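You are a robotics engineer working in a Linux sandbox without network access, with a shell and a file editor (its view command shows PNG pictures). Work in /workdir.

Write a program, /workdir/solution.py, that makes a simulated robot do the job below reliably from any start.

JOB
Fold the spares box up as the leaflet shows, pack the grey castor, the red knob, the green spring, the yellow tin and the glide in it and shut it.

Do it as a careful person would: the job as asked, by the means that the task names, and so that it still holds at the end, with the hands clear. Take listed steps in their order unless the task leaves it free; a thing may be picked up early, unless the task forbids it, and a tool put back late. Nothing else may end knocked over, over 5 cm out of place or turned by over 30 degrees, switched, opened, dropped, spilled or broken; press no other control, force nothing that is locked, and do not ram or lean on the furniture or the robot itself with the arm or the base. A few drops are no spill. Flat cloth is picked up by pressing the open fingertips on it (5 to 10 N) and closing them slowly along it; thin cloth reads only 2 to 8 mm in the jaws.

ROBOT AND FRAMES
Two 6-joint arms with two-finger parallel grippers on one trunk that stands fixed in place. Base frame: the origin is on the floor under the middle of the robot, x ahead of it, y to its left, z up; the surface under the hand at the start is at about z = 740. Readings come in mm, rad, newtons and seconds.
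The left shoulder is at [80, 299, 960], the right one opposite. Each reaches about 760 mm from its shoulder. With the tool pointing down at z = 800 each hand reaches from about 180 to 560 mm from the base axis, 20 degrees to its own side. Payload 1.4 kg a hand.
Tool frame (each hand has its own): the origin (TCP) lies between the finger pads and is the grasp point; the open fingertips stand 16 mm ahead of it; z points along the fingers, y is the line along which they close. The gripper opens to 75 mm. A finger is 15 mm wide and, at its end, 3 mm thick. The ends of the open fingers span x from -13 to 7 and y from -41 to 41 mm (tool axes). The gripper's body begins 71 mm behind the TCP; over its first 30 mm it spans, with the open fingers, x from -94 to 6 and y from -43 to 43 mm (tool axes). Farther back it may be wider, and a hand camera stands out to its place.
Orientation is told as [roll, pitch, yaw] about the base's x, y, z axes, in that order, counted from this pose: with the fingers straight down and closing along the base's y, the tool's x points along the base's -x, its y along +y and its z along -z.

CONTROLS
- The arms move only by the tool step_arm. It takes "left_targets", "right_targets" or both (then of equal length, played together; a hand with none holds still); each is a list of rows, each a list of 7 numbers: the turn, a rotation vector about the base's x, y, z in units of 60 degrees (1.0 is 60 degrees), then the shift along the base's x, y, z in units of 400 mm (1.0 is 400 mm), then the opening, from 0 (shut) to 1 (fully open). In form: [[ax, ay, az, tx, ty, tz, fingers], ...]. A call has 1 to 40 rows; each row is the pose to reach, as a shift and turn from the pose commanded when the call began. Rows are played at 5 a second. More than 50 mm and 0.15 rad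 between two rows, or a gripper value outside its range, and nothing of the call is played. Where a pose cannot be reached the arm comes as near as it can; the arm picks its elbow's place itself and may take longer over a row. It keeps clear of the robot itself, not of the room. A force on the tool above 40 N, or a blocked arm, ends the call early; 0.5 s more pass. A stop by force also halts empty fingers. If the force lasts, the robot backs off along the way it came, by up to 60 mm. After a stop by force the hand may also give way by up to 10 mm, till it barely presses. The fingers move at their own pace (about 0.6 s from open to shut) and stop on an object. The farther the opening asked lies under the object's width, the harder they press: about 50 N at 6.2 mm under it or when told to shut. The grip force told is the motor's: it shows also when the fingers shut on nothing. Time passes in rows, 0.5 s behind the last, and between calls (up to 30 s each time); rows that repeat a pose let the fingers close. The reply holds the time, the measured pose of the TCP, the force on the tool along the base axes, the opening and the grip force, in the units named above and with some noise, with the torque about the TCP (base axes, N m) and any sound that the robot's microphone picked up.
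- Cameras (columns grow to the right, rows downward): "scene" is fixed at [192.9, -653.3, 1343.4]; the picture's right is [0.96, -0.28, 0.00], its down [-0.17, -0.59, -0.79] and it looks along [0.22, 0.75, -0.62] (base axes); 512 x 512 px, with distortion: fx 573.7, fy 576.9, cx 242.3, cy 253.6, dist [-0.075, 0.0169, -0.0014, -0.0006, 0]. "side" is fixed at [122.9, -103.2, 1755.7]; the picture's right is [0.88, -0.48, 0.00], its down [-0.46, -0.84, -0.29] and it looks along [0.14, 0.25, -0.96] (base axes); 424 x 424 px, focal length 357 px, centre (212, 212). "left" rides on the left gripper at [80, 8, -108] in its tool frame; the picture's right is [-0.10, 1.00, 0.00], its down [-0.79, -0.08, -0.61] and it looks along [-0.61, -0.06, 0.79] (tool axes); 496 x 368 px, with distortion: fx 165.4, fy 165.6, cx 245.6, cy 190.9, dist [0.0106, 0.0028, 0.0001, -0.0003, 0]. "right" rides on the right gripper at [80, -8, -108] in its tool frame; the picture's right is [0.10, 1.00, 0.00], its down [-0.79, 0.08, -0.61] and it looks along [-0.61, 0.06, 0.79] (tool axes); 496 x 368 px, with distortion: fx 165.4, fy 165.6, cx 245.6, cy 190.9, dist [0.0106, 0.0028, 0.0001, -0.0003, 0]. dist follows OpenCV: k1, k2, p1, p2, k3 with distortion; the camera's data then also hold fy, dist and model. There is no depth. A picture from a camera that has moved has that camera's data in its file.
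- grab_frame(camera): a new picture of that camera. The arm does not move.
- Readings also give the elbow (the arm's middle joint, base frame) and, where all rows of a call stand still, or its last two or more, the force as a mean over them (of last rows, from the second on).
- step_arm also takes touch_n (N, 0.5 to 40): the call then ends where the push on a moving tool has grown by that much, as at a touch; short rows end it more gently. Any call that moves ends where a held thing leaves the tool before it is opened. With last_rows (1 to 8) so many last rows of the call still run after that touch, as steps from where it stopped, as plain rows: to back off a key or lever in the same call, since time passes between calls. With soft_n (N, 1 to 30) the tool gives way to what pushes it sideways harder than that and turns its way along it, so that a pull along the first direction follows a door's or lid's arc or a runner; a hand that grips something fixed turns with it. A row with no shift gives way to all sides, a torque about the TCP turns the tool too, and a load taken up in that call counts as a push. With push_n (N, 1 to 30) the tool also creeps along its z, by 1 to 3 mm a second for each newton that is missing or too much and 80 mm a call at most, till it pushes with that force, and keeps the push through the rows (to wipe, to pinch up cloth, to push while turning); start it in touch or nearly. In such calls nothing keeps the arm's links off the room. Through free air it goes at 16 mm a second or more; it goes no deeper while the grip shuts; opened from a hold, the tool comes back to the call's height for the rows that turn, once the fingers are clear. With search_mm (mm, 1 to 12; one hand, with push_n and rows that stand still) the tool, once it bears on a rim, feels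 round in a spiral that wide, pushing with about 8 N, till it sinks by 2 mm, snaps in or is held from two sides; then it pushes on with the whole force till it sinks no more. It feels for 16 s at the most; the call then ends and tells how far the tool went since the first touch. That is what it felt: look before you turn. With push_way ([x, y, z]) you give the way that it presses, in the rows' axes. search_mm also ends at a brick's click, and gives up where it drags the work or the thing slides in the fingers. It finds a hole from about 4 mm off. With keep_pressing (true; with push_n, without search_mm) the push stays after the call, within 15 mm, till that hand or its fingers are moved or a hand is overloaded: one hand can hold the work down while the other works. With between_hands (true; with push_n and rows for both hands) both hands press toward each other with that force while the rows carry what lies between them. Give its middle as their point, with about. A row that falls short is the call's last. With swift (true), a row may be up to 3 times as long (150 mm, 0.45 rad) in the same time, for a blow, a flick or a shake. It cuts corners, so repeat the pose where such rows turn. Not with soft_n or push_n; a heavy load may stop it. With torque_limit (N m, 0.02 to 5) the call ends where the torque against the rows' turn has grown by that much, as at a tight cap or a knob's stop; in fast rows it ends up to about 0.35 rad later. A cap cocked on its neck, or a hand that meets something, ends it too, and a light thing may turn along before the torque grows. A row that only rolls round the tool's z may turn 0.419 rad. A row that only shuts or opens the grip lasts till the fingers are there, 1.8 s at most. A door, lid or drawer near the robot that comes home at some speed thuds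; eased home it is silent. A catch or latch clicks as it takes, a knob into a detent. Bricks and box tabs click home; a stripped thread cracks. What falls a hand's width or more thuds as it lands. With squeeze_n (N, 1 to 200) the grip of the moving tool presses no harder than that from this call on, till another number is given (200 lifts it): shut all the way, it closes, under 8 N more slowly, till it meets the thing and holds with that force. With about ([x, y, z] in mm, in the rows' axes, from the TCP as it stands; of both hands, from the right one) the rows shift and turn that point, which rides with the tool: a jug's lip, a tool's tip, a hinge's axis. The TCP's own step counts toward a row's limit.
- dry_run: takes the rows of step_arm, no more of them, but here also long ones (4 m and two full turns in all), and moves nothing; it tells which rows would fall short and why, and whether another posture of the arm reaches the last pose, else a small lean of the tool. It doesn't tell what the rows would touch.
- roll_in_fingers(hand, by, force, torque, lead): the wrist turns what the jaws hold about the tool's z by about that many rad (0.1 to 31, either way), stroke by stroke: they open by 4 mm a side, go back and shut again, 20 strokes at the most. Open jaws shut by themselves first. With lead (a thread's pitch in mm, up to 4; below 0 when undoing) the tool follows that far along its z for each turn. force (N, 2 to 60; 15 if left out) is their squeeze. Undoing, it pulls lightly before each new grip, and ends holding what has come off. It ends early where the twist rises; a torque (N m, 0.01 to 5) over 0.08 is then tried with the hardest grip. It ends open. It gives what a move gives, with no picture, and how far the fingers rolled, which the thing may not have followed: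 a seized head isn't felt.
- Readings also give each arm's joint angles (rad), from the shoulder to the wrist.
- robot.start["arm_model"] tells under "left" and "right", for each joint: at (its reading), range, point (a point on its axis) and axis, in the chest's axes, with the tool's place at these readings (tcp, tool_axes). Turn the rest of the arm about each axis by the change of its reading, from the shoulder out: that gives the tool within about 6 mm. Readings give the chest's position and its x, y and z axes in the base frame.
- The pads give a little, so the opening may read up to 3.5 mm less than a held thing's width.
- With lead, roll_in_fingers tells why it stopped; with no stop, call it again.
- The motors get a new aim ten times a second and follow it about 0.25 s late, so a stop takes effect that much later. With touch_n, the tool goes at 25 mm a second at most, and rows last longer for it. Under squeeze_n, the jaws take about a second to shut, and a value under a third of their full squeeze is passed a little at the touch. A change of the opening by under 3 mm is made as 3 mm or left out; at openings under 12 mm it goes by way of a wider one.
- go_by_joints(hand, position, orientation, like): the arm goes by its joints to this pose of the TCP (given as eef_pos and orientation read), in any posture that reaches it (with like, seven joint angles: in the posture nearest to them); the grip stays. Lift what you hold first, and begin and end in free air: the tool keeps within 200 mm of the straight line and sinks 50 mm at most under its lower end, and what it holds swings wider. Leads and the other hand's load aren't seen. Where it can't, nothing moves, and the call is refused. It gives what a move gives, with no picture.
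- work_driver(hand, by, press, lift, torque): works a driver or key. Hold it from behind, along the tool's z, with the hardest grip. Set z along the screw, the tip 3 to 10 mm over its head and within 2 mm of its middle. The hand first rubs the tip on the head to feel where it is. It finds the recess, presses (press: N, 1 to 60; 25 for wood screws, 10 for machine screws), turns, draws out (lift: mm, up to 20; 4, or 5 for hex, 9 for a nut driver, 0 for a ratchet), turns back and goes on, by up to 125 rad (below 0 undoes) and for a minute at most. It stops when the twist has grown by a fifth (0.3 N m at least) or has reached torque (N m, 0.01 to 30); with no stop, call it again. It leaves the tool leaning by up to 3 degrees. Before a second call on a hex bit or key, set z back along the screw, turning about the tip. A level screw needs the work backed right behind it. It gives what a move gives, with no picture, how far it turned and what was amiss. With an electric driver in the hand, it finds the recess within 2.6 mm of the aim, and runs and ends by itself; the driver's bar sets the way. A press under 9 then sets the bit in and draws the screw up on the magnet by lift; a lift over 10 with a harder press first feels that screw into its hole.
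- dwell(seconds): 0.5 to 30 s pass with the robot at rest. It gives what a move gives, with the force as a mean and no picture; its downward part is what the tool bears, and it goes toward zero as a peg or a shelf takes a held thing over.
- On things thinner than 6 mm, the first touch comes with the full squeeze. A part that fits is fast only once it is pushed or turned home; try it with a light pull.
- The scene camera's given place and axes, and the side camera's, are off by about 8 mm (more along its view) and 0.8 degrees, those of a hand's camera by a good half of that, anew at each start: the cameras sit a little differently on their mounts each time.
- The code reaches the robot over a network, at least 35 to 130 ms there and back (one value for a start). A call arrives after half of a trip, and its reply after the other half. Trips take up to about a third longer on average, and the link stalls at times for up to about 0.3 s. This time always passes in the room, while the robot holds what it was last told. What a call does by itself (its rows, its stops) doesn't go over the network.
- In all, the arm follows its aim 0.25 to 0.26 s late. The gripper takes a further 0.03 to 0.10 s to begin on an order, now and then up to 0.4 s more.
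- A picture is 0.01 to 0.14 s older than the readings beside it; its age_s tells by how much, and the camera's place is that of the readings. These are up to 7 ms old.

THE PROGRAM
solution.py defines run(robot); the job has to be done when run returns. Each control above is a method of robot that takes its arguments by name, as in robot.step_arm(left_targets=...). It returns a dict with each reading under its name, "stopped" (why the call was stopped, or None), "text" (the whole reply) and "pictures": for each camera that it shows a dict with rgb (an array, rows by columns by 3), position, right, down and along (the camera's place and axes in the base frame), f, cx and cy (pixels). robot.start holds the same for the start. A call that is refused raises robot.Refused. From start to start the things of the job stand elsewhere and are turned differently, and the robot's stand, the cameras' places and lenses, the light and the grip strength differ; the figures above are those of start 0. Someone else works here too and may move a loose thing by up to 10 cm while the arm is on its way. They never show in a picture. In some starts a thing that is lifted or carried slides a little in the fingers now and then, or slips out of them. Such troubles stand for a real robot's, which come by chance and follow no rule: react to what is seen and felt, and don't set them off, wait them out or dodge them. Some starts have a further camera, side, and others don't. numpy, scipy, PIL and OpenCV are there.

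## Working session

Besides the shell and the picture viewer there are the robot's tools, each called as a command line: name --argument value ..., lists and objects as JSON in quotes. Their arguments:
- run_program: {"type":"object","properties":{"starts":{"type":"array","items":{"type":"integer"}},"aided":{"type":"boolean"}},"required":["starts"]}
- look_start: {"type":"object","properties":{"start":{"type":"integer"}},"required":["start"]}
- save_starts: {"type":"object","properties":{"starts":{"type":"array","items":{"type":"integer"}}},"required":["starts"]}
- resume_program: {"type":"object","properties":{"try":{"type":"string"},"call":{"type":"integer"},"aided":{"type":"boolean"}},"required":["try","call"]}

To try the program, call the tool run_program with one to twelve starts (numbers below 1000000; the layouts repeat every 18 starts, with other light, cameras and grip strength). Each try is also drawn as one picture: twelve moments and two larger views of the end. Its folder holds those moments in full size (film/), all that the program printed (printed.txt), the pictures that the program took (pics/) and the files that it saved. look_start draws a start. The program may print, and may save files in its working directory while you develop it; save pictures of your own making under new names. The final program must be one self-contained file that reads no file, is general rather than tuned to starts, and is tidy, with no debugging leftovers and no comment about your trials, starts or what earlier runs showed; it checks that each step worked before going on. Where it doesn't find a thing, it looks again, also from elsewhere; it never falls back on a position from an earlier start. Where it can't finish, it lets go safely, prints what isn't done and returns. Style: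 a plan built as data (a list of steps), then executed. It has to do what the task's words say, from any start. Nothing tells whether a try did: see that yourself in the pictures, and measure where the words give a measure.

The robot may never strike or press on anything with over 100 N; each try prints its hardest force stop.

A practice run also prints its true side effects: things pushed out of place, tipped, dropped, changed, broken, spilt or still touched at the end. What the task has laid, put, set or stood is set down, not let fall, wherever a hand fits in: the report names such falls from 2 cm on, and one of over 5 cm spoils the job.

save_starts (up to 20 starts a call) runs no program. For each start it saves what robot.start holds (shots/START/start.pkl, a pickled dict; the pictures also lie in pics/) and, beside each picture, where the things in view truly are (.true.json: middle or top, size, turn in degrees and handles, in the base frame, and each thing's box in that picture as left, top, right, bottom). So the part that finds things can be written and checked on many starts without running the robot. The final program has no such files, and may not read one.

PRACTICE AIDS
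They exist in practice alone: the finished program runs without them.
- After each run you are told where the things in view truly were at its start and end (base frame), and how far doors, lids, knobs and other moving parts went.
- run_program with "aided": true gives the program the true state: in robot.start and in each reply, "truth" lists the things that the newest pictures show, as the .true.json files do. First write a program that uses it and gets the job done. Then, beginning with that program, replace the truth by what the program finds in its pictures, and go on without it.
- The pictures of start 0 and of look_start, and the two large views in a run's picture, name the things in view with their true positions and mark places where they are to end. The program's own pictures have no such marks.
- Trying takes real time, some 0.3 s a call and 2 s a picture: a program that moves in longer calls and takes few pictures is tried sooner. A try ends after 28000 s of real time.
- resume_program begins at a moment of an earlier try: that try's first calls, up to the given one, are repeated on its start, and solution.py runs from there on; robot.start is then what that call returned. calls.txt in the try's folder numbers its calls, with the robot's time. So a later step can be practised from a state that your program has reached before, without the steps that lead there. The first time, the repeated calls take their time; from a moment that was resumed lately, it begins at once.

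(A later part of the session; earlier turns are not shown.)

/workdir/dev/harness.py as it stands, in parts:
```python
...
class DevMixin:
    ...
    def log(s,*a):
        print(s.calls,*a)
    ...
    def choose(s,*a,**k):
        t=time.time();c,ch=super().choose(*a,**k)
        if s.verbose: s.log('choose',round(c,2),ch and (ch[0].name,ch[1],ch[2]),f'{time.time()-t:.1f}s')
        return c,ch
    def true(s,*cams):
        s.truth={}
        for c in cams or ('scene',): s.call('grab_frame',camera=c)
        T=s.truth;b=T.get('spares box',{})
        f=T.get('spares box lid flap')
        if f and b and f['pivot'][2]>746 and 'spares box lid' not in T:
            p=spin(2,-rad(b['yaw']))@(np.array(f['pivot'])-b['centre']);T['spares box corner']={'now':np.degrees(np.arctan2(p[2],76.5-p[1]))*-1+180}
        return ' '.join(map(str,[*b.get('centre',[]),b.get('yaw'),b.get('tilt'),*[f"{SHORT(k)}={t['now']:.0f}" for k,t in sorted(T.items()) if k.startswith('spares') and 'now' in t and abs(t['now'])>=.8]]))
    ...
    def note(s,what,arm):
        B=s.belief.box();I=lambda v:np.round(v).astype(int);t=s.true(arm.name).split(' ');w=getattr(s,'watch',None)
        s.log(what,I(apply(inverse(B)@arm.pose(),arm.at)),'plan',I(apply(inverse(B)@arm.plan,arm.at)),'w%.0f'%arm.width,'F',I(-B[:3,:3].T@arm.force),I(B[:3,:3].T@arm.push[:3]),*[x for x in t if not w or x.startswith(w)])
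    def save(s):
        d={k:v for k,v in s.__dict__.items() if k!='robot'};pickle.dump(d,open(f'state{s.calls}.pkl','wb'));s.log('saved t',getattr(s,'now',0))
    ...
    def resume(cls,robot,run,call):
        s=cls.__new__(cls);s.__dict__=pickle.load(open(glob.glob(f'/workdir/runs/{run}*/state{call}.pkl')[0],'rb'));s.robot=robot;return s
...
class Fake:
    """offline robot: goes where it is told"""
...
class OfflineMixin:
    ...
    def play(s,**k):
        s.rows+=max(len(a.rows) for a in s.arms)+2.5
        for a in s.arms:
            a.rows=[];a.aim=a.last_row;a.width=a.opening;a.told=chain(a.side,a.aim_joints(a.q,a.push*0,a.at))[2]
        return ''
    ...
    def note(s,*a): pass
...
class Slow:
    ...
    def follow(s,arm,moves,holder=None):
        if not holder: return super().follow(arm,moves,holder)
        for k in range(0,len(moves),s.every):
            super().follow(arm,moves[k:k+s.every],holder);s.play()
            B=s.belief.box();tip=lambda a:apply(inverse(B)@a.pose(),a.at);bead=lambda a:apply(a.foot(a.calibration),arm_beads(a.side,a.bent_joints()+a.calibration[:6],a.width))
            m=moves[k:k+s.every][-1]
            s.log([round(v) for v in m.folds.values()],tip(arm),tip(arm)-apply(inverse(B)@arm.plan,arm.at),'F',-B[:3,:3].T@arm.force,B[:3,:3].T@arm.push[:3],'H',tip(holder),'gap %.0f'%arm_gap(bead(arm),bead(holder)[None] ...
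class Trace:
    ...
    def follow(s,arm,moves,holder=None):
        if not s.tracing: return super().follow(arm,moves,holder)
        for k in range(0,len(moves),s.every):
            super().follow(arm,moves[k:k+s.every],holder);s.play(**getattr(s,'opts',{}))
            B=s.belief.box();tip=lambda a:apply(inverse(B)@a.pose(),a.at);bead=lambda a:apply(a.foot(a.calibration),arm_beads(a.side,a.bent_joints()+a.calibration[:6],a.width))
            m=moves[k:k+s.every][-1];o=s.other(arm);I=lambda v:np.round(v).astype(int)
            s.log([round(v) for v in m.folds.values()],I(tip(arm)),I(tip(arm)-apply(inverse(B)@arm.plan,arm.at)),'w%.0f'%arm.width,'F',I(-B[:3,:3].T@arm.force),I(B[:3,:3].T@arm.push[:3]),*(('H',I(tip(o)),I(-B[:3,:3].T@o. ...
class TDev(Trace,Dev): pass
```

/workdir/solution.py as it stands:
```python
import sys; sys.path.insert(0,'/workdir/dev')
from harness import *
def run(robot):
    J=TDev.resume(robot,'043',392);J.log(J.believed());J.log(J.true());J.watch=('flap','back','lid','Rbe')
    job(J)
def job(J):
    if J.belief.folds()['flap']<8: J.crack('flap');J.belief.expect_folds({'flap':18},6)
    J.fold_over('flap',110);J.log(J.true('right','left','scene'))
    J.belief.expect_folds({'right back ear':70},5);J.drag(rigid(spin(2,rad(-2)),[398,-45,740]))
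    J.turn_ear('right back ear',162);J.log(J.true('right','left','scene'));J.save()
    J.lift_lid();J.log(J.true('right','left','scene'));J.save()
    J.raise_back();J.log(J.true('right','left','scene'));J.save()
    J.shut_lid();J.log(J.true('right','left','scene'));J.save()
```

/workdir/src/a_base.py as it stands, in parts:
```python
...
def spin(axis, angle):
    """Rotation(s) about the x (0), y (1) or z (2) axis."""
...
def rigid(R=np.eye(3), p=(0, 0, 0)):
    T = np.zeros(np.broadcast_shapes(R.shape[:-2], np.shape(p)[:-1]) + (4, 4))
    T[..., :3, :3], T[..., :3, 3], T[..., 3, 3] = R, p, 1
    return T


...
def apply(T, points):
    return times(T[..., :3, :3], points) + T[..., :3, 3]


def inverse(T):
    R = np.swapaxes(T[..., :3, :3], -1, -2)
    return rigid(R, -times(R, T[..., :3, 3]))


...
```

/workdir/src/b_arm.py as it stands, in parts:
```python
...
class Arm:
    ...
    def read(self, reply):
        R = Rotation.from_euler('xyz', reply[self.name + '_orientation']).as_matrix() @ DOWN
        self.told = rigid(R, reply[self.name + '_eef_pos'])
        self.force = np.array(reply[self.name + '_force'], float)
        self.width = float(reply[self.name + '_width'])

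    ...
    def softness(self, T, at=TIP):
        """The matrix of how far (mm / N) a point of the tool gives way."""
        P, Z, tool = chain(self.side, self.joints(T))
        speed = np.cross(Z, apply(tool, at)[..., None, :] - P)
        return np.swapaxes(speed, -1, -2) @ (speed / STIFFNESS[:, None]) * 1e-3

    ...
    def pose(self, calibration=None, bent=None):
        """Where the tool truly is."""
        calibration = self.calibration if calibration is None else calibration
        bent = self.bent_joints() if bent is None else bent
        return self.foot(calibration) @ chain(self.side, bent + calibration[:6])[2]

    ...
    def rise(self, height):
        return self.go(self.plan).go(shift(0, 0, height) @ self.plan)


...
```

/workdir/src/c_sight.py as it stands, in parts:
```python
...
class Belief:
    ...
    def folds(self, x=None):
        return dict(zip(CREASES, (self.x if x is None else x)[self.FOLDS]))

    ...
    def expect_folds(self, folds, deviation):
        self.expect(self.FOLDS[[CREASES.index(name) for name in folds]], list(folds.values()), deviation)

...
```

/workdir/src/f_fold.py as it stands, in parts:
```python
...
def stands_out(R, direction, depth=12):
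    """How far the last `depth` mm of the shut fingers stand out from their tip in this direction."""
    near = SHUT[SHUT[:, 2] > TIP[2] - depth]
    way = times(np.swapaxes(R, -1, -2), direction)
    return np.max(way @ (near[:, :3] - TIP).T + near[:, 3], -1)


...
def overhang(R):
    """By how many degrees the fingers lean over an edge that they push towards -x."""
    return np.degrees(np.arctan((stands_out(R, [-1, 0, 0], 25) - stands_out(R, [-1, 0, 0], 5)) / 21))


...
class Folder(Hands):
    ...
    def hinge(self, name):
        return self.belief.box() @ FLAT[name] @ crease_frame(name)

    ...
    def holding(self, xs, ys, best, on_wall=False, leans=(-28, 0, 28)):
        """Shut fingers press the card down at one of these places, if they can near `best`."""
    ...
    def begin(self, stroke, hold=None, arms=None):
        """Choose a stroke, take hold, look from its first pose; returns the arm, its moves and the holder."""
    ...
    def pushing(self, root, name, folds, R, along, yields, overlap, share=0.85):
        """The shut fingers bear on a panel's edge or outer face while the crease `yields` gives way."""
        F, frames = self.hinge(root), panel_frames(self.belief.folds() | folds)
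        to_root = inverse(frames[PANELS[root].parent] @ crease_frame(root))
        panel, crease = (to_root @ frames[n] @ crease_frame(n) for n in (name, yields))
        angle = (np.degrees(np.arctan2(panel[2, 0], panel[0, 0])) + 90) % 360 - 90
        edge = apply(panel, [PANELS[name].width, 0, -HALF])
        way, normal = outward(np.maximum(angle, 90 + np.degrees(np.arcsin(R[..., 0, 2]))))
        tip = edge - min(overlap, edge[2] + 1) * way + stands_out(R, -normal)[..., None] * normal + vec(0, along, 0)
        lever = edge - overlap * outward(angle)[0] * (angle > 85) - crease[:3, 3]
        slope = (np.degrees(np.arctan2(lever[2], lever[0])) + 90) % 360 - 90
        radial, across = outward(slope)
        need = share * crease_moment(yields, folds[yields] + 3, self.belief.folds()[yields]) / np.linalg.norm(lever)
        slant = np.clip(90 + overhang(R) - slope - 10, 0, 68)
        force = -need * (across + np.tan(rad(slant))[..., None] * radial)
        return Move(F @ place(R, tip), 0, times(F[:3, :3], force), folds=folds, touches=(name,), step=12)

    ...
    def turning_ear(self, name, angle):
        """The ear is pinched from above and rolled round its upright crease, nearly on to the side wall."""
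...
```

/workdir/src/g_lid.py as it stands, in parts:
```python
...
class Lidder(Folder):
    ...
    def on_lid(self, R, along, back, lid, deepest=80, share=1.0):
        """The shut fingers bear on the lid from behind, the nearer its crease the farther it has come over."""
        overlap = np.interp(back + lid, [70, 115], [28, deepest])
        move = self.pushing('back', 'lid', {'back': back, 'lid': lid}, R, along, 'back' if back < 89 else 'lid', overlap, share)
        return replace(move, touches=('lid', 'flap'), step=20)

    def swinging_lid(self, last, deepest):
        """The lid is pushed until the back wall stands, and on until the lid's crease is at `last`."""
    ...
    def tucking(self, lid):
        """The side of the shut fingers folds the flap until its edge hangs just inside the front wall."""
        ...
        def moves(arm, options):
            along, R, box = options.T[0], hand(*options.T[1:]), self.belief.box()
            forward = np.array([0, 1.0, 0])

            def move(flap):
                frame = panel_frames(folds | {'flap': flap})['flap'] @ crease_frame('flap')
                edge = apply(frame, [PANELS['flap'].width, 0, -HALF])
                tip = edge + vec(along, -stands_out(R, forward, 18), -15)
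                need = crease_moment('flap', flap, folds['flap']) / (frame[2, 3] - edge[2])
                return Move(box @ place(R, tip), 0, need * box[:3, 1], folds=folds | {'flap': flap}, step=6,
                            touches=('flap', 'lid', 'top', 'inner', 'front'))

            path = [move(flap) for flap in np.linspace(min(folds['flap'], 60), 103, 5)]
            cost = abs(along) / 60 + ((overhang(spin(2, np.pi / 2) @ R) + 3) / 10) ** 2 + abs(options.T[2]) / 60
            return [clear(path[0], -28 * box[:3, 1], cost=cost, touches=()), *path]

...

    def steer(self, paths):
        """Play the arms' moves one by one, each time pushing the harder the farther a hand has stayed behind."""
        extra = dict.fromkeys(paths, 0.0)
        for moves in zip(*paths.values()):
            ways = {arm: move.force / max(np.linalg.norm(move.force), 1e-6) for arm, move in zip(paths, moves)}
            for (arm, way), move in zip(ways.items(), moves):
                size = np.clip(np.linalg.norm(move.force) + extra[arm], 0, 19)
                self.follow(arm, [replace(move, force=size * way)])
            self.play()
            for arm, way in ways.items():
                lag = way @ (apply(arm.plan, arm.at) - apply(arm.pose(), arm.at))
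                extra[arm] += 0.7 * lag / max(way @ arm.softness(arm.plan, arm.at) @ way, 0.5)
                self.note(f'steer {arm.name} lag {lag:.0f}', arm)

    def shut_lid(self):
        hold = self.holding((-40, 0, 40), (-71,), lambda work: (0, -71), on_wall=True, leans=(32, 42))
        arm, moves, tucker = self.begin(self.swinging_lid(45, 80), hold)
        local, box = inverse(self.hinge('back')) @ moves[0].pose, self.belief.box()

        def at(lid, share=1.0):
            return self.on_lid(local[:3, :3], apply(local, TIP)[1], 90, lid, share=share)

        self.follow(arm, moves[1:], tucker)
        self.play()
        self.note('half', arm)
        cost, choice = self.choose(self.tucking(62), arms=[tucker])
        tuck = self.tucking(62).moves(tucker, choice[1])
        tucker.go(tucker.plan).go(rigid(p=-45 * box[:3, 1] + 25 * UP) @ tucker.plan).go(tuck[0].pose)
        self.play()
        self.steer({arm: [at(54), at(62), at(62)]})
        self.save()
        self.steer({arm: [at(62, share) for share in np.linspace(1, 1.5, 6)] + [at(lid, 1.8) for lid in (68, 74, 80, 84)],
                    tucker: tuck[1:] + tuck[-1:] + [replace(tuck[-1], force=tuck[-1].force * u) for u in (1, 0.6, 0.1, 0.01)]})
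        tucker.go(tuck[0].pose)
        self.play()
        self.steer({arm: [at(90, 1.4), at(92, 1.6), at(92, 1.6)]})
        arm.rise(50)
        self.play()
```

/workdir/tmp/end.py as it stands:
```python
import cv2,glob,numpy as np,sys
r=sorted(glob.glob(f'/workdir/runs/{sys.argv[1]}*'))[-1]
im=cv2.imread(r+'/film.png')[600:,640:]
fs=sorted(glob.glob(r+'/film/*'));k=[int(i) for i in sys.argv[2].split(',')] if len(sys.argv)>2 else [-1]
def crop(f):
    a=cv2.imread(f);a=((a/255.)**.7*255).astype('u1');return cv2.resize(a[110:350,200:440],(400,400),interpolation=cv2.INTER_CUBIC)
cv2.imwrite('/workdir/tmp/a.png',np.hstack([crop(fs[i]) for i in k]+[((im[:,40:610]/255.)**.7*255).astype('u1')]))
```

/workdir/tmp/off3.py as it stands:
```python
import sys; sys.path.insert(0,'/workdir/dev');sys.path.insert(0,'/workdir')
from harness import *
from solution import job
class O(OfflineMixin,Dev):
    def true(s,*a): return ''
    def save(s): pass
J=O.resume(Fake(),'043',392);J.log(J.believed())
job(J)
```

View /workdir/tmp/a.png

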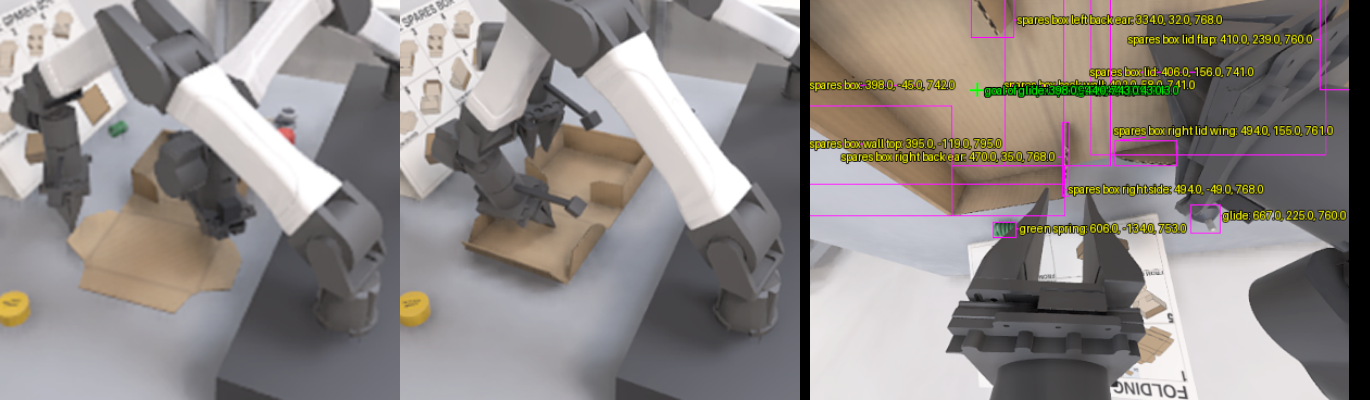

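```bash
cd /workdir; cat > tmp/t3.py <<'E'
import sys; sys.path.insert(0,'/workdir/dev')
from harness import *
class O(OfflineMixin,Dev): verbose=False
J=O.resume(Fake(),'043',430);J.belief.expect_folds({'right back ear':70,'flap':58},5)
for yaw in (-15,0,15):
  for x in (360,380):
    o=[]
    for y in (-90,-45,0):
        J.belief.x[:3]=[x,y,rad(yaw)]
        c,ch=J.choose(J.turning_ear('right back ear',162),J.holding((-50, 0, 50), (-40, 0, 40, 105, 165), lambda work: (0, 0)));o.append((y,round(float(c),1),ch and ch[0].name))
    print(yaw,x,o)
E
python tmp/t3.py
```

```text
-15 360 [(-90, 2.1, 'right'), (-45, 2.5, 'left'), (0, 2.2, 'left')]
-15 380 [(-90, 2.4, 'right'), (-45, 3.8, 'right'), (0, 2.3, 'left')]
0 360 [(-90, 2.3, 'right'), (-45, 2.3, 'left'), (0, 2.2, 'left')]
0 380 [(-90, 2.5, 'right'), (-45, 2.3, 'left'), (0, 2.4, 'left')]
15 360 [(-90, 3.2, 'right'), (-45, 3.5, 'right'), (0, 2.7, 'left')]
15 380 [(-90, 2.9, 'right'), (-45, 3.3, 'right'), (0, 2.7, 'left')]
```

```bash
cd /workdir; sed -i "s/rigid(spin(2,rad(-2)),\[398,-45,740\])/rigid(spin(2,rad(0)),[375,-30,740])/; s/J.fold_over('flap',110);J.log(J.true('right','left','scene'))/J.fold_over('flap',108);J.log(J.true('right','left','scene'));J.save()/" solution.py; sed -i "/self.note(f'drive/d" src/f_fold.py; python tmp/off3.py | grep choose
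```

```text
392 choose 0.36 ('left', array([31.7,  1. ,  0. , 47. ]), None) 0.1s
392 choose 2.06 ('left', array([ 31.7, -30. ,   0. ,   0. ]), array([-30., 175.,   0.,   0.,  28.])) 0.7s
392 choose 0.0 ('right', array([ 0.,  0., -1.,  0.]), None) 0.1s
392 choose 2.25 ('left', array([41., -1.,  0.]), array([-50., 105.,  90.,  20.,   0.])) 1.1s
392 choose 0.99 ('left', array([ -1. , 220. ,   1. , -30. ,   0.5]), array([ 0., 15., 45.,  0., 28.])) 0.7s
392 choose 2.34 ('left', array([  0., -30., -42.,   0.]), array([  0., -10.,   0.,  20.,  28.])) 0.5s
392 choose 0.73 ('left', array([  0., -30., -42.,   0.]), array([  0., -71., -45.,   0.,  32.])) 0.3s
392 choose 0.09 ('right', array([  0., -45.,   0.,  27.]), None) 0.1s
```

resume_program --try "043_start4" --call 392 --aided true

```text
start 4: the program ran to its end; ended at 745 s after 119 calls; force stops 0; side effects: spares pack lid is still touched; picture: runs/054_start4/film.png
truly, at the start (base frame, mm): spares box middle [380.0, -38.0, 741.0], turned 2.0 degrees; grey castor middle [300.0, -300.0, 760.0], turned -85.0 degrees; spares box inside top [380.0, -37.0, 743.0], turned 2.0 degrees; red knob middle [263.0, -222.0, 756.0], turned -17.0 degrees; green spring middle [606.0, -134.0, 753.0], turned 162.0 degrees; yellow tin middle [490.0, 369.0, 751.0], turned 37.0 degrees; glide middle [667.0, 225.0, 760.0], turned 63.0 degrees; spares box wall top middle [386.0, -171.0, 741.0], turned to -0.0 degrees (shut 90.0, open 0.0); spares box front wall middle [384.0, -142.0, 741.0], turned to -0.0 degrees (shut 90.0, open 0.0); spares box inner wall middle [387.0, -201.0, 741.0], turned to -0.0 degrees (shut 90.0, open 0.0); spares box left front ear middle [262.0, -146.0, 741.0], turned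 to -0.0 degrees (shut 90.0, open 0.0); grey castor wheels middle [277.0, -302.0, 760.0], turned to -0.0 degrees (shut 0.0, open 360.0); spares box right front ear middle [507.0, -136.0, 741.0], turned to -0.0 degrees (shut 90.0, open 0.0); spares box left side middle [257.0, -43.0, 741.0], turned to 0.0 degrees (shut 90.0, open 0.0); spares box left lid wing middle [260.0, 162.0, 741.0], turned to 0.0 degrees (shut 90.0, open 0.0); spares box lid middle [373.0, 163.0, 741.0], turned to 0.0 degrees (shut 90.0, open 0.0)
truly, at the end (base frame, mm): spares box middle [371.0, -57.0, 741.0], turned -3.0 degrees; grey castor middle [300.0, -300.0, 760.0], turned -85.0 degrees; red knob middle [263.0, -222.0, 756.0], turned -17.0 degrees; green spring middle [606.0, -134.0, 753.0], turned 162.0 degrees; yellow tin middle [490.0, 369.0, 751.0], turned 37.0 degrees; glide middle [667.0, 225.0, 760.0], turned 63.0 degrees; spares box lid middle [372.0, -36.0, 832.0], turned to 64.4 degrees (shut 90.0, open 0.0); spares box wall top middle [367.0, -131.0, 795.0], turned to 82.3 degrees (shut 90.0, open 0.0); spares box lid flap middle [367.0, -118.0, 869.0], turned to 32.9 degrees (shut 90.0, open 0.0); spares box front wall middle [367.0, -134.0, 768.0], turned to 89.5 degrees (shut 90.0, open 0.0); spares box inner wall middle [367.0, -127.0, 769.0], turned to 96.9 degrees (shut 90.0, open 0.0); spares box right lid wing middle [459.0, -54.0, 817.0], turned to 101.4 degrees (shut 90.0, open 0.0); spares box left lid wing middle [280.0, -44.0, 817.0], turned to 91.1 degrees (shut 90.0, open 0.0); spares box back wall middle [376.0, 22.0, 768.0], turned to 83.7 degrees (shut 90.0, open 0.0); spares box left back ear middle [308.0, 20.0, 768.0], turned to 89.2 degrees (shut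 90.0, open 0.0); spares box right back ear middle [443.0, 12.0, 768.0], turned to 89.2 degrees (shut 90.0, open 0.0)
truly, parts that move: spares box wall top turns from 90 (shut) to 0 (open) degrees: -0 at the start, -0 to 82.3 on the way, 82.3 at the end; spares box front wall turns from 90 (shut) to 0 (open) degrees: -0 at the start, -0 to 90.5 on the way, 89.5 at the end; spares box inner wall turns from 90 (shut) to 0 (open) degrees: -0 at the start, -0 to 97.5 on the way, 96.9 at the end; spares box left front ear turns from 90 (shut) to 0 (open) degrees: -0 at the start, -0 to 90.3 on the way, 90.3 at the end; grey castor wheels turns from 0 (shut) to 360 (open) degrees: -0 at the start, -0 to -0 on the way, -0 at the end; spares box right front ear turns from 90 (shut) to 0 (open) degrees: -0 at the start, -0 to 89.6 on the way, 89.6 at the end; spares box left side turns from 90 (shut) to 0 (open) degrees: 0 at the start, 0 to 90 on the way, 89.9 at the end; spares box left lid wing turns from 90 (shut) to 0 (open) degrees: 0 at the start, 0 to 92.3 on the way, 91.1 at the end
-3] back=90 lid=68 flap=55
470 saved t 725.8
472 steer left lag -8 [-4 16 81] plan [ 0 22 87] w0 F [ 1 -1 -5] [ 0 -3 -6] back=90 lid=72 flap=55
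473 steer right lag 0 [  2 -95  88] plan [  0 -95  87] w0 F [-3  1  0] [0 0 0] back=90 lid=72 flap=55
475 steer left lag -8 [-4 17 81] plan [ 0 22 87] w0 F [ 0  0 -2] [ 0 -2 -4] back=90 lid=72 flap=60
476 steer right lag -5 [ -2 -85  80] plan [  0 -91  79] w0 F [-1  2 -2] [0 4 0] back=90 lid=72 flap=60
478 steer left lag -7 [-5 19 80] plan [ 0 22 87] w0 F [ 2 -1 -2] [ 0 -2 -3] back=90 lid=73 flap=69
479 steer right lag -6 [ -3 -78  74] plan [  0 -84  73] w0 F [ 1  2 -1] [0 5 0] back=90 lid=73 flap=69
481 steer left lag -7 [-4 19 80] plan [ 0 22 87] w0 F [1 1 0] [ 0 -1 -2] back=89 lid=76 flap=75
482 steer right lag -5 [ -3 -71  69] plan [  0 -77  67] w0 F [ 2  2 -1] [0 5 0] back=89 lid=76 flap=75
484 steer left lag -6 [-2 21 81] plan [ 0 22 87] w0 F [1 0 0] [0 0 0] back=88 lid=78 flap=74
485 steer right lag -7 [ -3 -61  66] plan [  0 -68  64] w0 F [4 4 0] [0 6 0] back=88 lid=78 flap=74
487 steer left lag -6 [-2 21 81] plan [ 0 22 87] w0 F [ 2 -1  1] [0 0 0] back=88 lid=79 flap=69
488 steer right lag -7 [ -1 -61  66] plan [  0 -68  64] w0 F [ 4  2 -1] [0 4 0] back=88 lid=79 flap=69
490 steer left lag -0 [ 1 18 82] plan [ 0 19 82] w0 F [ 5 -3 -2] [0 0 0] back=88 lid=79 flap=67
491 steer right lag -7 [ -1 -61  66] plan [  0 -68  64] w0 F [ 3  1 -2] [0 2 0] back=88 lid=79 flap=67
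493 steer left lag 1 [ 2 15 79] plan [ 0 16 77] w0 F [ 3 -2 -2] [0 0 0] back=89 lid=79 flap=61
494 steer right lag -3 [  1 -65  64] plan [  0 -68  64] w0 F [-2 -1 -1] [0 0 0] back=89 lid=79 flap=61
496 steer left lag 3 [ 3 12 75] plan [ 0 15 71] w0 F [ 1 -1 -3] [0 0 0] back=90 lid=81 flap=56
497 steer right lag -3 [  1 -65  64] plan [  0 -68  64] w0 F [-1  0 -1] [0 0 0] back=90 lid=81 flap=56
499 steer left lag 2 [ 2  4 71] plan [ 0  4 69] w0 F [ 3 -3 -4] [ 0  0 -1] back=90 lid=84 flap=50
500 steer right lag -3 [  1 -66  64] plan [  0 -68  64] w0 F [ 0 -1 -2] [0 0 0] back=90 lid=84 flap=50
503 steer left lag 5 [  6 -12  67] plan [  0 -12  62] w0 F [  2  -7 -13] [  0   0 -10] back=91 lid=87 flap=18
505 steer left lag 8 [  7 -19  67] plan [  0 -17  59] w0 F [  2  -7 -17] [  0   0 -13] back=90 lid=88 flap=10
507 steer left lag 8 [  6 -19  67] plan [  0 -17  59] w0 F [  2  -7 -18] [  0   0 -14] back=91 lid=88 flap=10
511 371.0 -57.0 741.0 -3.0 0 back=84 front=90 inner=97 Lbe=89 Lwing=91 lid=64 flap=33 Rbe=89 Rwing=101 wall top=82
511 saved t 744.8
```

```bash
cd /workdir; cat runs/054_start4/printed.txt | cut -c1-200 | head -32; python tmp/end.py 054 -2,-1
```

```text
392 424.8 -39.4 -5.2 front=90 top=80 inner=100 Rside=90 Rbe=92 Rfe=87 Rwing=102 Lside=92 Lbe=94 Lfe=93 Lwing=96
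393 422.0 -40.0 742.0 -5.0 0 Lbe=87 Lwing=91 Lside=90 Rbe=70 Rwing=102 Rside=89
393 choose 0.36 ('left', array([31.7,  1. ,  0. , 47. ]), None) 0.1s
398 choose 2.05 ('left', array([  0., -30.,   0.,   0.]), array([  0., 175.,   0.,   0.,  28.])) 0.6s
415 422.0 -38.0 742.0 -5.0 0 Lbe=87 Lwing=91 Lside=90 flap=56 Rbe=70 Rwing=102 Rside=89
415 saved t 606.7
415 choose 0.0 ('right', array([ 0.,  0., -1.,  0.]), None) 0.1s
419 choose 2.25 ('left', array([41., -1.,  0.]), array([-50., 105.,  90.,  20.,   0.])) 1.1s
426 turned [83 30 36] plan [84 34 33] w2 F [2 0 1] [ 2 -1  0] back=2 Rbe=160
431 374.0 -33.0 742.0 -1.0 0 Lbe=87 Lwing=91 Lside=90 Rbe=93 Rwing=102 Rside=89 wall top=82
431 saved t 646.4
431 choose 0.97 ('left', array([ -1. , 220. ,   1. , -30. ,   0.5]), array([ 0., 15., 45.,  0., 28.])) 0.6s
444 374.0 -32.0 741.0 -1.0 0 back=17 front=90 inner=98 Lbe=87 Lfe=90 Lwing=91 Lside=90 Rbe=93 Rside=89 wall top=82
444 saved t 677.1
444 choose 2.35 ('left', array([  0., -30., -42.,   0.]), array([  0., -10.,   0.,  20.,  28.])) 0.5s
451 back up [ -2  36 163] plan [  0  37 163] w0 F [ 2 -2 -1] [ 0 -3 -1] back=90 lid=23 flap=55
456 374.0 -32.0 741.0 -1.0 0 corner=46 front=90 inner=97 Lbe=87 Lfe=90 Lside=90 flap=55 Rbe=93 Rside=89 wall top=82
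456 saved t 704.4
456 choose 0.73 ('left', array([  0., -30., -42.,   0.]), array([  0., -71., -45.,   0.,  32.])) 0.3s
463 half [-5 27 99] plan [  0  32 101] w0 F [ 4 -3 -3] [ 0 -4 -4] back=90 lid=51 flap=55
463 choose 0.09 ('right', array([  0., -45.,   0.,  27.]), None) 0.1s
466 steer left lag -7 [-5 21 90] plan [ 0 26 94] w0 F [ 3 -2 -3] [ 0 -4 -5] back=90 lid=63 flap=55
468 steer left lag -4 [-4 18 85] plan [ 0 22 87] w0 F [-2 -2 -2] [ 0 -2 -4] back=90 lid=68 flap=55
470 steer left lag -4 [-4 18 85] plan [ 0 22 87] w0 F [ 3 -2 -3] [ 0 -2 -3] back=90 lid=68 flap=55
470 saved t 725.8
472 steer left lag -8 [-4 16 81] plan [ 0 22 87] w0 F [ 1 -1 -5] [ 0 -3 -6] back=90 lid=72 flap=55
473 steer right lag 0 [  2 -95  88] plan [  0 -95  87] w0 F [-3  1  0] [0 0 0] back=90 lid=72 flap=55
475 steer left lag -8 [-4 17 81] plan [ 0 22 87] w0 F [ 0  0 -2] [ 0 -2 -4] back=90 lid=72 flap=60
476 steer right lag -5 [ -2 -85  80] plan [  0 -91  79] w0 F [-1  2 -2] [0 4 0] back=90 lid=72 flap=60
478 steer left lag -7 [-5 19 80] plan [ 0 22 87] w0 F [ 2 -1 -2] [ 0 -2 -3] back=90 lid=73 flap=69
479 steer right lag -6 [ -3 -78  74] plan [  0 -84  73] w0 F [ 1  2 -1] [0 5 0] back=90 lid=73 flap=69
481 steer left lag -7 [-4 19 80] plan [ 0 22 87] w0 F [1 1 0] [ 0 -1 -2] back=89 lid=76 flap=75
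```

View /workdir/tmp/a.png

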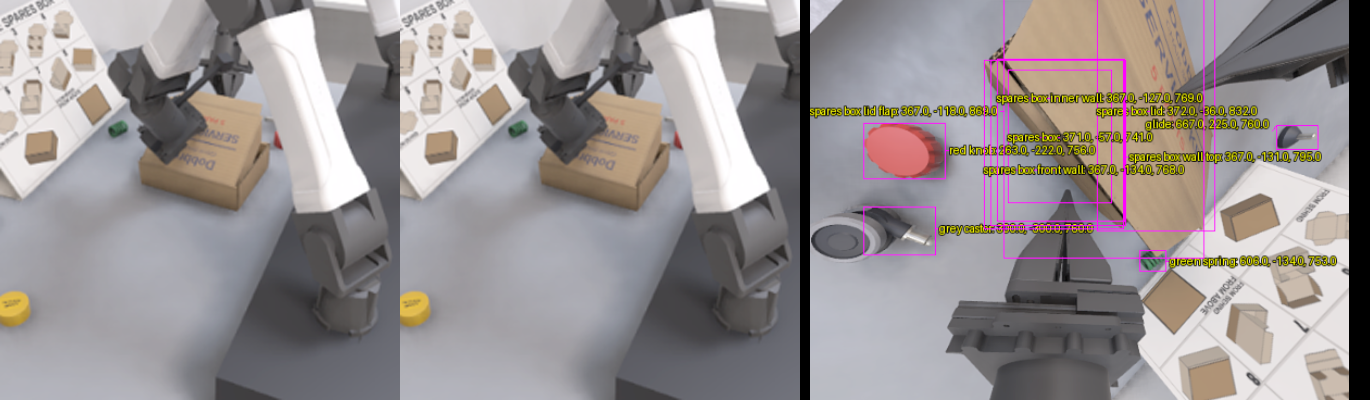

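```bash
cd /workdir; python - <<'E'
s=open('src/f_fold.py').read()
s=s.replace("tip = edge - min(overlap, edge[2] + 1) * way +","tip = edge - (min(overlap, edge[2] + 1) if angle < 90 else overlap) * way +")
open('src/f_fold.py','w').write(s)
s=open('src/g_lid.py').read()
s=s.replace("-stands_out(R, forward, 18), -15)","-stands_out(R, forward, 26), -24)").replace("min(folds['flap'], 60), 103, 5)","min(folds['flap'], 60), 98, 5)")
s=s.replace("(overhang(spin(2, np.pi / 2) @ R) + 3)","(overhang(spin(2, np.pi / 2) @ R) - 4)")
s=s[:s.index("    def steer(self")]+'''    def steer(self, paths):
        """Play the arms' moves one by one, each time pushing the harder the farther a hand has stayed behind."""
        extra = dict.fromkeys(paths, 0.0)
        for moves in zip(*paths.values()):
            for arm, move in zip(paths, moves):
                size = np.linalg.norm(move.force)
                self.follow(arm, [replace(move, force=move.force / size * np.clip(size + extra[arm], -4, 19))])
            self.play()
            for arm, move in zip(paths, moves):
                way = move.force / np.linalg.norm(move.force)
                lag = way @ (apply(arm.plan, arm.at) - apply(arm.pose(), arm.at))
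                extra[arm] += 0.8 * lag / max(way @ arm.softness(arm.plan, arm.at) @ way, 0.5)
                self.note(f'{arm.name[0]} lag {lag:.0f}', arm)

    def shut_lid(self):
        hold = self.holding((-40, 0, 40), (-71,), lambda work: (0, -71), on_wall=True, leans=(32, 42))
        arm, moves, tucker = self.begin(self.swinging_lid(38, 80), hold)
        local, box = inverse(self.hinge('back')) @ moves[0].pose, self.belief.box()

        def at(lid, share=0.6):
            return self.on_lid(local[:3, :3], apply(local, TIP)[1], 90, lid, share=share)

        self.follow(arm, moves[1:], tucker)
        self.play()
        cost, choice = self.choose(self.tucking(57), arms=[tucker])
        ready, *tuck = self.tucking(57).moves(tucker, choice[1])
        tucker.go(tucker.plan).go(rigid(p=-45 * box[:3, 1] + 25 * UP) @ tucker.plan).go(ready.pose)
        self.play()
        still, last = replace(ready, force=0.01 * box[:3, 1]), tuck[-1]
        self.save()
        self.steer({arm: [at(50), at(57), at(57), *[at(57, share) for share in np.linspace(0.6, 1, 6)], *[at(lid, 1.3) for lid in (63, 69, 75, 81, 86)]],
                    tucker: [still] * 3 + tuck + [last] + [replace(last, force=last.force * u) for u in (1, 1, 0.7, 0.3, 0.1)]})
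        tucker.go(ready.pose)
        self.play()
        self.steer({arm: [at(90, 1.4), at(92, 1.6), at(92, 1.6)]})
        arm.rise(70)
        self.play()
'''
open('src/g_lid.py','w').write(s)
E
cat > solution.py <<'E'
import sys; sys.path.insert(0,'/workdir/dev')
from harness import *
def run(robot):
    J=TDev.resume(robot,'054',456);J.watch=('flap','back','lid')
    J.shut_lid();J.log(J.true('right','left','scene'));J.save()
E
sed -i "s/^        s.log(what,I(apply(inverse(B)@arm.pose(),arm.at)),'plan',I(apply(inverse(B)@arm.plan,arm.at)),'w%.0f'%arm.width,'F',I(-B\[:3,:3\].T@arm.force),I(B/        s.log(what,I(apply(inverse(B)@arm.pose(),arm.at)),'plan',I(apply(inverse(B)@arm.plan,arm.at)),'w%.0f'%arm.width,t[1] if len(t)>1 else '',I(B/" dev/harness.py
```

```text
(no output)
```

resume_program --try "054_start4" --call 456 --aided true

```text
start 4: the program crashed; ended at 727 s after 16 calls; force stops 0; side effects: spares pack lid is still touched; picture: runs/055_start4/film.png
truly, at the start (base frame, mm): spares box middle [380.0, -38.0, 741.0], turned 2.0 degrees; grey castor middle [300.0, -300.0, 760.0], turned -85.0 degrees; spares box inside top [380.0, -37.0, 743.0], turned 2.0 degrees; red knob middle [263.0, -222.0, 756.0], turned -17.0 degrees; green spring middle [606.0, -134.0, 753.0], turned 162.0 degrees; yellow tin middle [490.0, 369.0, 751.0], turned 37.0 degrees; glide middle [667.0, 225.0, 760.0], turned 63.0 degrees; spares box wall top middle [386.0, -171.0, 741.0], turned to -0.0 degrees (shut 90.0, open 0.0); spares box front wall middle [384.0, -142.0, 741.0], turned to -0.0 degrees (shut 90.0, open 0.0); spares box inner wall middle [387.0, -201.0, 741.0], turned to -0.0 degrees (shut 90.0, open 0.0); spares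 box left front ear middle [262.0, -146.0, 741.0], turned to -0.0 degrees (shut 90.0, open 0.0); grey castor wheels middle [277.0, -302.0, 760.0], turned to -0.0 degrees (shut 0.0, open 360.0); spares box right front ear middle [507.0, -136.0, 741.0], turned to -0.0 degrees (shut 90.0, open 0.0); spares box left side middle [257.0, -43.0, 741.0], turned to 0.0 degrees (shut 90.0, open 0.0); spares box left lid wing middle [260.0, 162.0, 741.0], turned to 0.0 degrees (shut 90.0, open 0.0); spares box lid middle [373.0, 163.0, 741.0], turned to 0.0 degrees (shut 90.0, open 0.0)
truly, at the end (base frame, mm): spares box middle [375.0, -35.0, 741.0], turned -1.0 degrees; grey castor middle [300.0, -300.0, 760.0], turned -85.0 degrees; spares box inside top [375.0, -33.0, 743.0], turned -1.0 degrees; red knob middle [263.0, -222.0, 756.0], turned -17.0 degrees; green spring middle [606.0, -134.0, 753.0], turned 162.0 degrees; yellow tin middle [490.0, 369.0, 751.0], turned 37.0 degrees; glide middle [667.0, 225.0, 760.0], turned 63.0 degrees; spares box lid middle [375.0, -19.0, 833.0], turned to 57.3 degrees (shut 90.0, open 0.0); spares box lid flap middle [374.0, -100.0, 862.0], turned to 55.2 degrees (shut 90.0, open 0.0); spares box wall top middle [374.0, -108.0, 795.0], turned to 82.0 degrees (shut 90.0, open 0.0); spares box back wall middle [376.0, 42.0, 768.0], turned to 90.5 degrees (shut 90.0, open 0.0); spares box front wall middle [374.0, -111.0, 768.0], turned to 89.5 degrees (shut 90.0, open 0.0); spares box inner wall middle [374.0, -104.0, 769.0], turned to 97.2 degrees (shut 90.0, open 0.0); spares box left lid wing middle [283.0, -32.0, 817.0], turned to 91.2 degrees (shut 90.0, open 0.0); spares box right lid wing middle [463.0, -33.0, 818.0], turned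 to 101.5 degrees (shut 90.0, open 0.0); spares box left back ear middle [308.0, 39.0, 768.0], turned to 90.1 degrees (shut 90.0, open 0.0)
truly, parts that move: spares box wall top turns from 90 (shut) to 0 (open) degrees: -0 at the start, -0 to 82 on the way, 82 at the end; spares box front wall turns from 90 (shut) to 0 (open) degrees: -0 at the start, -0 to 90.5 on the way, 89.5 at the end; spares box inner wall turns from 90 (shut) to 0 (open) degrees: -0 at the start, -0 to 97.3 on the way, 97.2 at the end; spares box left front ear turns from 90 (shut) to 0 (open) degrees: -0 at the start, -0 to 90.1 on the way, 90.1 at the end; grey castor wheels turns from 0 (shut) to 360 (open) degrees: -0 at the start, -0 to -0 on the way, -0 at the end; spares box right front ear turns from 90 (shut) to 0 (open) degrees: -0 at the start, -0 to -0 on the way, -0 at the end; spares box left side turns from 90 (shut) to 0 (open) degrees: 0 at the start, 0 to 90 on the way, 89.9 at the end; spares box left lid wing turns from 90 (shut) to 0 (open) degrees: 0 at the start, 0 to 92.3 on the way, 91.2 at the end
, share) for share in np.linspace(0.6, 1, 6)], *[at(lid, 1.3) for lid in (63, 69, 75, 81, 86)]],
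    ~~~~~~~~~~^^^^^^^^^^^^^^^^^^^^^^^^^^^^^^^^^^^^^^^^^^^^^^^^^^^^^^^^^^^^^^^^^^^^^^^^^^^^^^^^^^^^^^^^^^^^^^^^^^^^^^^^^^^^^^^^^^^^^^^^^^^^^^^^^^^^^^^
                tucker: [still] * 3 + tuck + [last] + [replace(last, force=last.force * u) for u in (1, 1, 0.7, 0.3, 0.1)]})
                ^^^^^^^^^^^^^^^^^^^^^^^^^^^^^^^^^^^^^^^^^^^^^^^^^^^^^^^^^^^^^^^^^^^^^^^^^^^^^^^^^^^^^^^^^^^^^^^^^^^^^^^^^^^^
  File "/workdir/src/g_lid.py", line 103, in steer
    self.follow(arm, [replace(move, force=move.force / size * np.clip(size + extra[arm], -4, 19))])
    ~~~~~~~~~~~^^^^^^^^^^^^^^^^^^^^^^^^^^^^^^^^^^^^^^^^^^^^^^^^^^^^^^^^^^^^^^^^^^^^^^^^^^^^^^^^^^^^
  File "/workdir/dev/harness.py", line 90, in follow
    if not s.tracing: return super().follow(arm,moves,holder)
                             ~~~~~~~~~~~~~~^^^^^^^^^^^^^^^^^^
  File "/workdir/src/d_plan.py", line 220, in follow
    arm.go(move.pose, move.push(), max(move.opening - move.grip, 0), np.array(move.at), move.step)
    ~~~~~~^^^^^^^^^^^^^^^^^^^^^^^^^^^^^^^^^^^^^^^^^^^^^^^^^^^^^^^^^^^^^^^^^^^^^^^^^^^^^^^^^^^^^^^^
  File "/workdir/src/b_arm.py", line 161, in go
    self.add(self.joints(pose), self.push + u * (push - self.push))
    ~~~~~~~~^^^^^^^^^^^^^^^^^^^^^^^^^^^^^^^^^^^^^^^^^^^^^^^^^^^^^^^
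  File "/workdir/src/b_arm.py", line 146, in add
    distance, angle = gap(self.last_row, T)
                      ~~~^^^^^^^^^^^^^^^^^^
  File "/workdir/src/a_base.py", line 75, in gap
    return np.linalg.norm(B[:3, 3] - A[:3, 3]), np.linalg.norm(rotvec(B[:3, :3] @ A[:3, :3].T))
                                                               ~~~~~~^^^^^^^^^^^^^^^^^^^^^^^^^
  File "/workdir/src/a_base.py", line 39, in rotvec
    return Rotation.from_matrix(R).as_rotvec()
           ~~~~~~~~~~~~~~~~~~~~^^^
  File "scipy/spatial/transform/_rotation.pyx", line 1159, in scipy.spatial.transform._rotation.Rotation.from_matrix
    u, s, vh = gufunc(a, signature=signature)
               ~~~~~~^^^^^^^^^^^^^^^^^^^^^^^^
    raise LinAlgError("SVD did not converge")
numpy.linalg.LinAlgError: SVD did not converge
```

```bash
cd /workdir; sed -i "s/need = crease_moment('flap', flap, folds\['flap'\]) \/ (frame/need = 0.5 + crease_moment('flap', flap, folds['flap']) \/ (frame/" src/g_lid.py
cat >> dev/harness.py <<'E'
def brief(f):
    import traceback
    def g(robot):
        try: f(robot)
        except Exception as e:
            print('EXC',repr(e)[:200],[f'{x.name}:{x.lineno}' for x in traceback.extract_tb(e.__traceback__)][1:8])
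    return g
E
sed -i "s/^def run(robot):/@brief\ndef run(robot):/" solution.py
```

```text
(no output)
```

resume_program --try "054_start4" --call 456 --aided true

```text
start 4: the program ran to its end; ended at 748 s after 60 calls; force stops 0; side effects: none; picture: runs/056_start4/film.png
truly, at the start (base frame, mm): spares box middle [380.0, -38.0, 741.0], turned 2.0 degrees; grey castor middle [300.0, -300.0, 760.0], turned -85.0 degrees; spares box inside top [380.0, -37.0, 743.0], turned 2.0 degrees; red knob middle [263.0, -222.0, 756.0], turned -17.0 degrees; green spring middle [606.0, -134.0, 753.0], turned 162.0 degrees; yellow tin middle [490.0, 369.0, 751.0], turned 37.0 degrees; glide middle [667.0, 225.0, 760.0], turned 63.0 degrees; spares box wall top middle [386.0, -171.0, 741.0], turned to -0.0 degrees (shut 90.0, open 0.0); spares box front wall middle [384.0, -142.0, 741.0], turned to -0.0 degrees (shut 90.0, open 0.0); spares box inner wall middle [387.0, -201.0, 741.0], turned to -0.0 degrees (shut 90.0, open 0.0); spares box left front ear middle [262.0, -146.0, 741.0], turned to -0.0 degrees (shut 90.0, open 0.0); grey castor wheels middle [277.0, -302.0, 760.0], turned to -0.0 degrees (shut 0.0, open 360.0); spares box right front ear middle [507.0, -136.0, 741.0], turned to -0.0 degrees (shut 90.0, open 0.0); spares box left side middle [257.0, -43.0, 741.0], turned to 0.0 degrees (shut 90.0, open 0.0); spares box left lid wing middle [260.0, 162.0, 741.0], turned to 0.0 degrees (shut 90.0, open 0.0); spares box lid middle [373.0, 163.0, 741.0], turned to 0.0 degrees (shut 90.0, open 0.0)
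truly, at the end (base frame, mm): spares box middle [373.0, -33.0, 741.0], turned -1.0 degrees; grey castor middle [300.0, -300.0, 760.0], turned -85.0 degrees; spares box inside top [373.0, -31.0, 743.0], turned -1.0 degrees; red knob middle [263.0, -222.0, 756.0], turned -17.0 degrees; green spring middle [606.0, -134.0, 753.0], turned 162.0 degrees; yellow tin middle [490.0, 369.0, 751.0], turned 37.0 degrees; glide middle [667.0, 225.0, 760.0], turned 63.0 degrees; spares box wall top middle [372.0, -106.0, 795.0], turned to 82.1 degrees (shut 90.0, open 0.0); spares box lid middle [373.0, -26.0, 791.0], turned to 94.8 degrees (shut 90.0, open 0.0); spares box front wall middle [372.0, -109.0, 768.0], turned to 89.5 degrees (shut 90.0, open 0.0); spares box inner wall middle [372.0, -102.0, 769.0], turned to 97.0 degrees (shut 90.0, open 0.0); spares box lid flap middle [372.0, -98.0, 766.0], turned to 85.0 degrees (shut 90.0, open 0.0); spares box back wall middle [375.0, 45.0, 768.0], turned to 87.8 degrees (shut 90.0, open 0.0); spares box left back ear middle [307.0, 42.0, 768.0], turned to 89.5 degrees (shut 90.0, open 0.0); spares box left lid wing middle [282.0, -26.0, 771.0], turned to 91.1 degrees (shut 90.0, open 0.0); spares box right lid wing middle [461.0, -30.0, 771.0], turned to 101.0 degrees (shut 90.0, open 0.0)
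truly, parts that move: spares box wall top turns from 90 (shut) to 0 (open) degrees: -0 at the start, -0 to 82.1 on the way, 82.1 at the end; spares box front wall turns from 90 (shut) to 0 (open) degrees: -0 at the start, -0 to 90.5 on the way, 89.5 at the end; spares box inner wall turns from 90 (shut) to 0 (open) degrees: -0 at the start, -0 to 97.3 on the way, 97 at the end; spares box left front ear turns from 90 (shut) to 0 (open) degrees: -0 at the start, -0 to 90.3 on the way, 90.3 at the end; grey castor wheels turns from 0 (shut) to 360 (open) degrees: -0 at the start, -0 to -0 on the way, -0 at the end; spares box right front ear turns from 90 (shut) to 0 (open) degrees: -0 at the start, -0 to -0 on the way, -0 at the end; spares box left side turns from 90 (shut) to 0 (open) degrees: 0 at the start, 0 to 89.9 on the way, 89.9 at the end; spares box left lid wing turns from 90 (shut) to 0 (open) degrees: 0 at the start, 0 to 91.2 on the way, 91.1 at the end
 -123   91] plan [   0 -121   93] w0 -34.0 [0 1 0] back=90 lid=57 flap=55
471 l lag -1 [-2 20 94] plan [ 0 24 92] w0 -34.0 [ 0 -2 -3] back=90 lid=58 flap=55
472 r lag 0 [   0 -122   92] plan [   0 -121   93] w0 -34.0 [0 1 0] back=90 lid=58 flap=55
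474 l lag -1 [-2 20 94] plan [ 0 24 92] w0 -34.0 [ 0 -2 -2] back=90 lid=58 flap=58
475 r lag 2 [  2 -96  92] plan [  0 -93  93] w0 -34.0 [0 1 0] back=90 lid=58 flap=58
477 l lag 1 [-2 21 95] plan [ 0 24 92] w0 -34.0 [ 0 -2 -3] back=90 lid=57 flap=76
478 r lag -2 [  3 -88  84] plan [  0 -90  85] w0 -34.0 [0 6 0] back=90 lid=57 flap=76
480 l lag 1 [-2 21 96] plan [ 0 24 92] w0 -34.0 [ 0 -2 -3] back=90 lid=56 flap=93
481 r lag -8 [  3 -77  77] plan [  0 -85  79] w0 -34.0 [0 8 0] back=90 lid=56 flap=93
483 l lag 1 [-2 21 96] plan [ 0 24 92] w0 -34.0 [ 0 -3 -4] back=90 lid=56 flap=103
484 r lag -9 [  3 -70  74] plan [  0 -79  73] w0 -34.0 [0 8 0] back=90 lid=56 flap=103
486 l lag 1 [-2 21 95] plan [ 0 24 92] w0 -34.0 [ 0 -3 -5] back=90 lid=56 flap=110
487 r lag -7 [  3 -65  71] plan [  0 -72  69] w0 -34.0 [0 8 0] back=90 lid=56 flap=110
489 l lag 0 [-2 20 94] plan [ 0 24 92] w0 -34.0 [ 0 -4 -6] back=90 lid=58 flap=108
490 r lag -6 [  3 -66  69] plan [  0 -72  69] w0 -34.0 [0 6 0] back=90 lid=58 flap=108
492 l lag 3 [-2 18 92] plan [ 0 21 87] w0 -34.0 [ 0 -4 -8] back=90 lid=60 flap=105
493 r lag -1 [  3 -71  66] plan [  0 -72  69] w0 -34.0 [0 5 0] back=90 lid=60 flap=105
495 l lag -3 [-2 16 80] plan [ 0 18 82] w0 -34.0 [  0  -4 -10] back=88 lid=78 flap=97
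496 r lag 2 [  1 -73  65] plan [  0 -72  69] w0 -34.0 [0 5 0] back=87 lid=81 flap=94
498 l lag -14 [-3 16 62] plan [ 0 16 76] w0 -32.0 [  0  -3 -10] back=88 lid=95 flap=85
499 r lag -4 [  2 -68  66] plan [  0 -72  69] w0 -32.0 [0 2 0] back=88 lid=95 flap=85
501 l lag -9 [-3 16 61] plan [ 0 14 71] w0 -32.0 [ 0 -1 -7] back=88 lid=95 flap=85
502 r lag 5 [  2 -77  66] plan [  0 -72  69] w0 -32.0 [ 0 -3  0] back=88 lid=95 flap=85
504 l lag -5 [-3 14 61] plan [ 0 13 66] w0 -32.0 [ 0  0 -5] back=89 lid=93 flap=87
505 r lag 9 [  3 -81  66] plan [  0 -72  69] w0 -32.0 [ 0 -4  0] back=89 lid=93 flap=87
508 l lag -1 [-2 13 61] plan [ 0 13 62] w0 -32.0 [  0   0 -10] back=90 lid=92 flap=88
510 l lag 1 [-3 13 61] plan [ 0 12 60] w0 -33.0 [  0   0 -12] back=90 lid=92 flap=88
512 l lag 2 [-2  8 61] plan [ 0 12 60] w0 -33.0 [  0   0 -12] back=88 lid=95 flap=85
516 373.0 -33.0 741.0 -1.0 0 back=88 front=90 inner=97 Lbe=90 Lwing=91 lid=95 flap=85 Rwing=101 wall top=82
516 saved t 747.4
```

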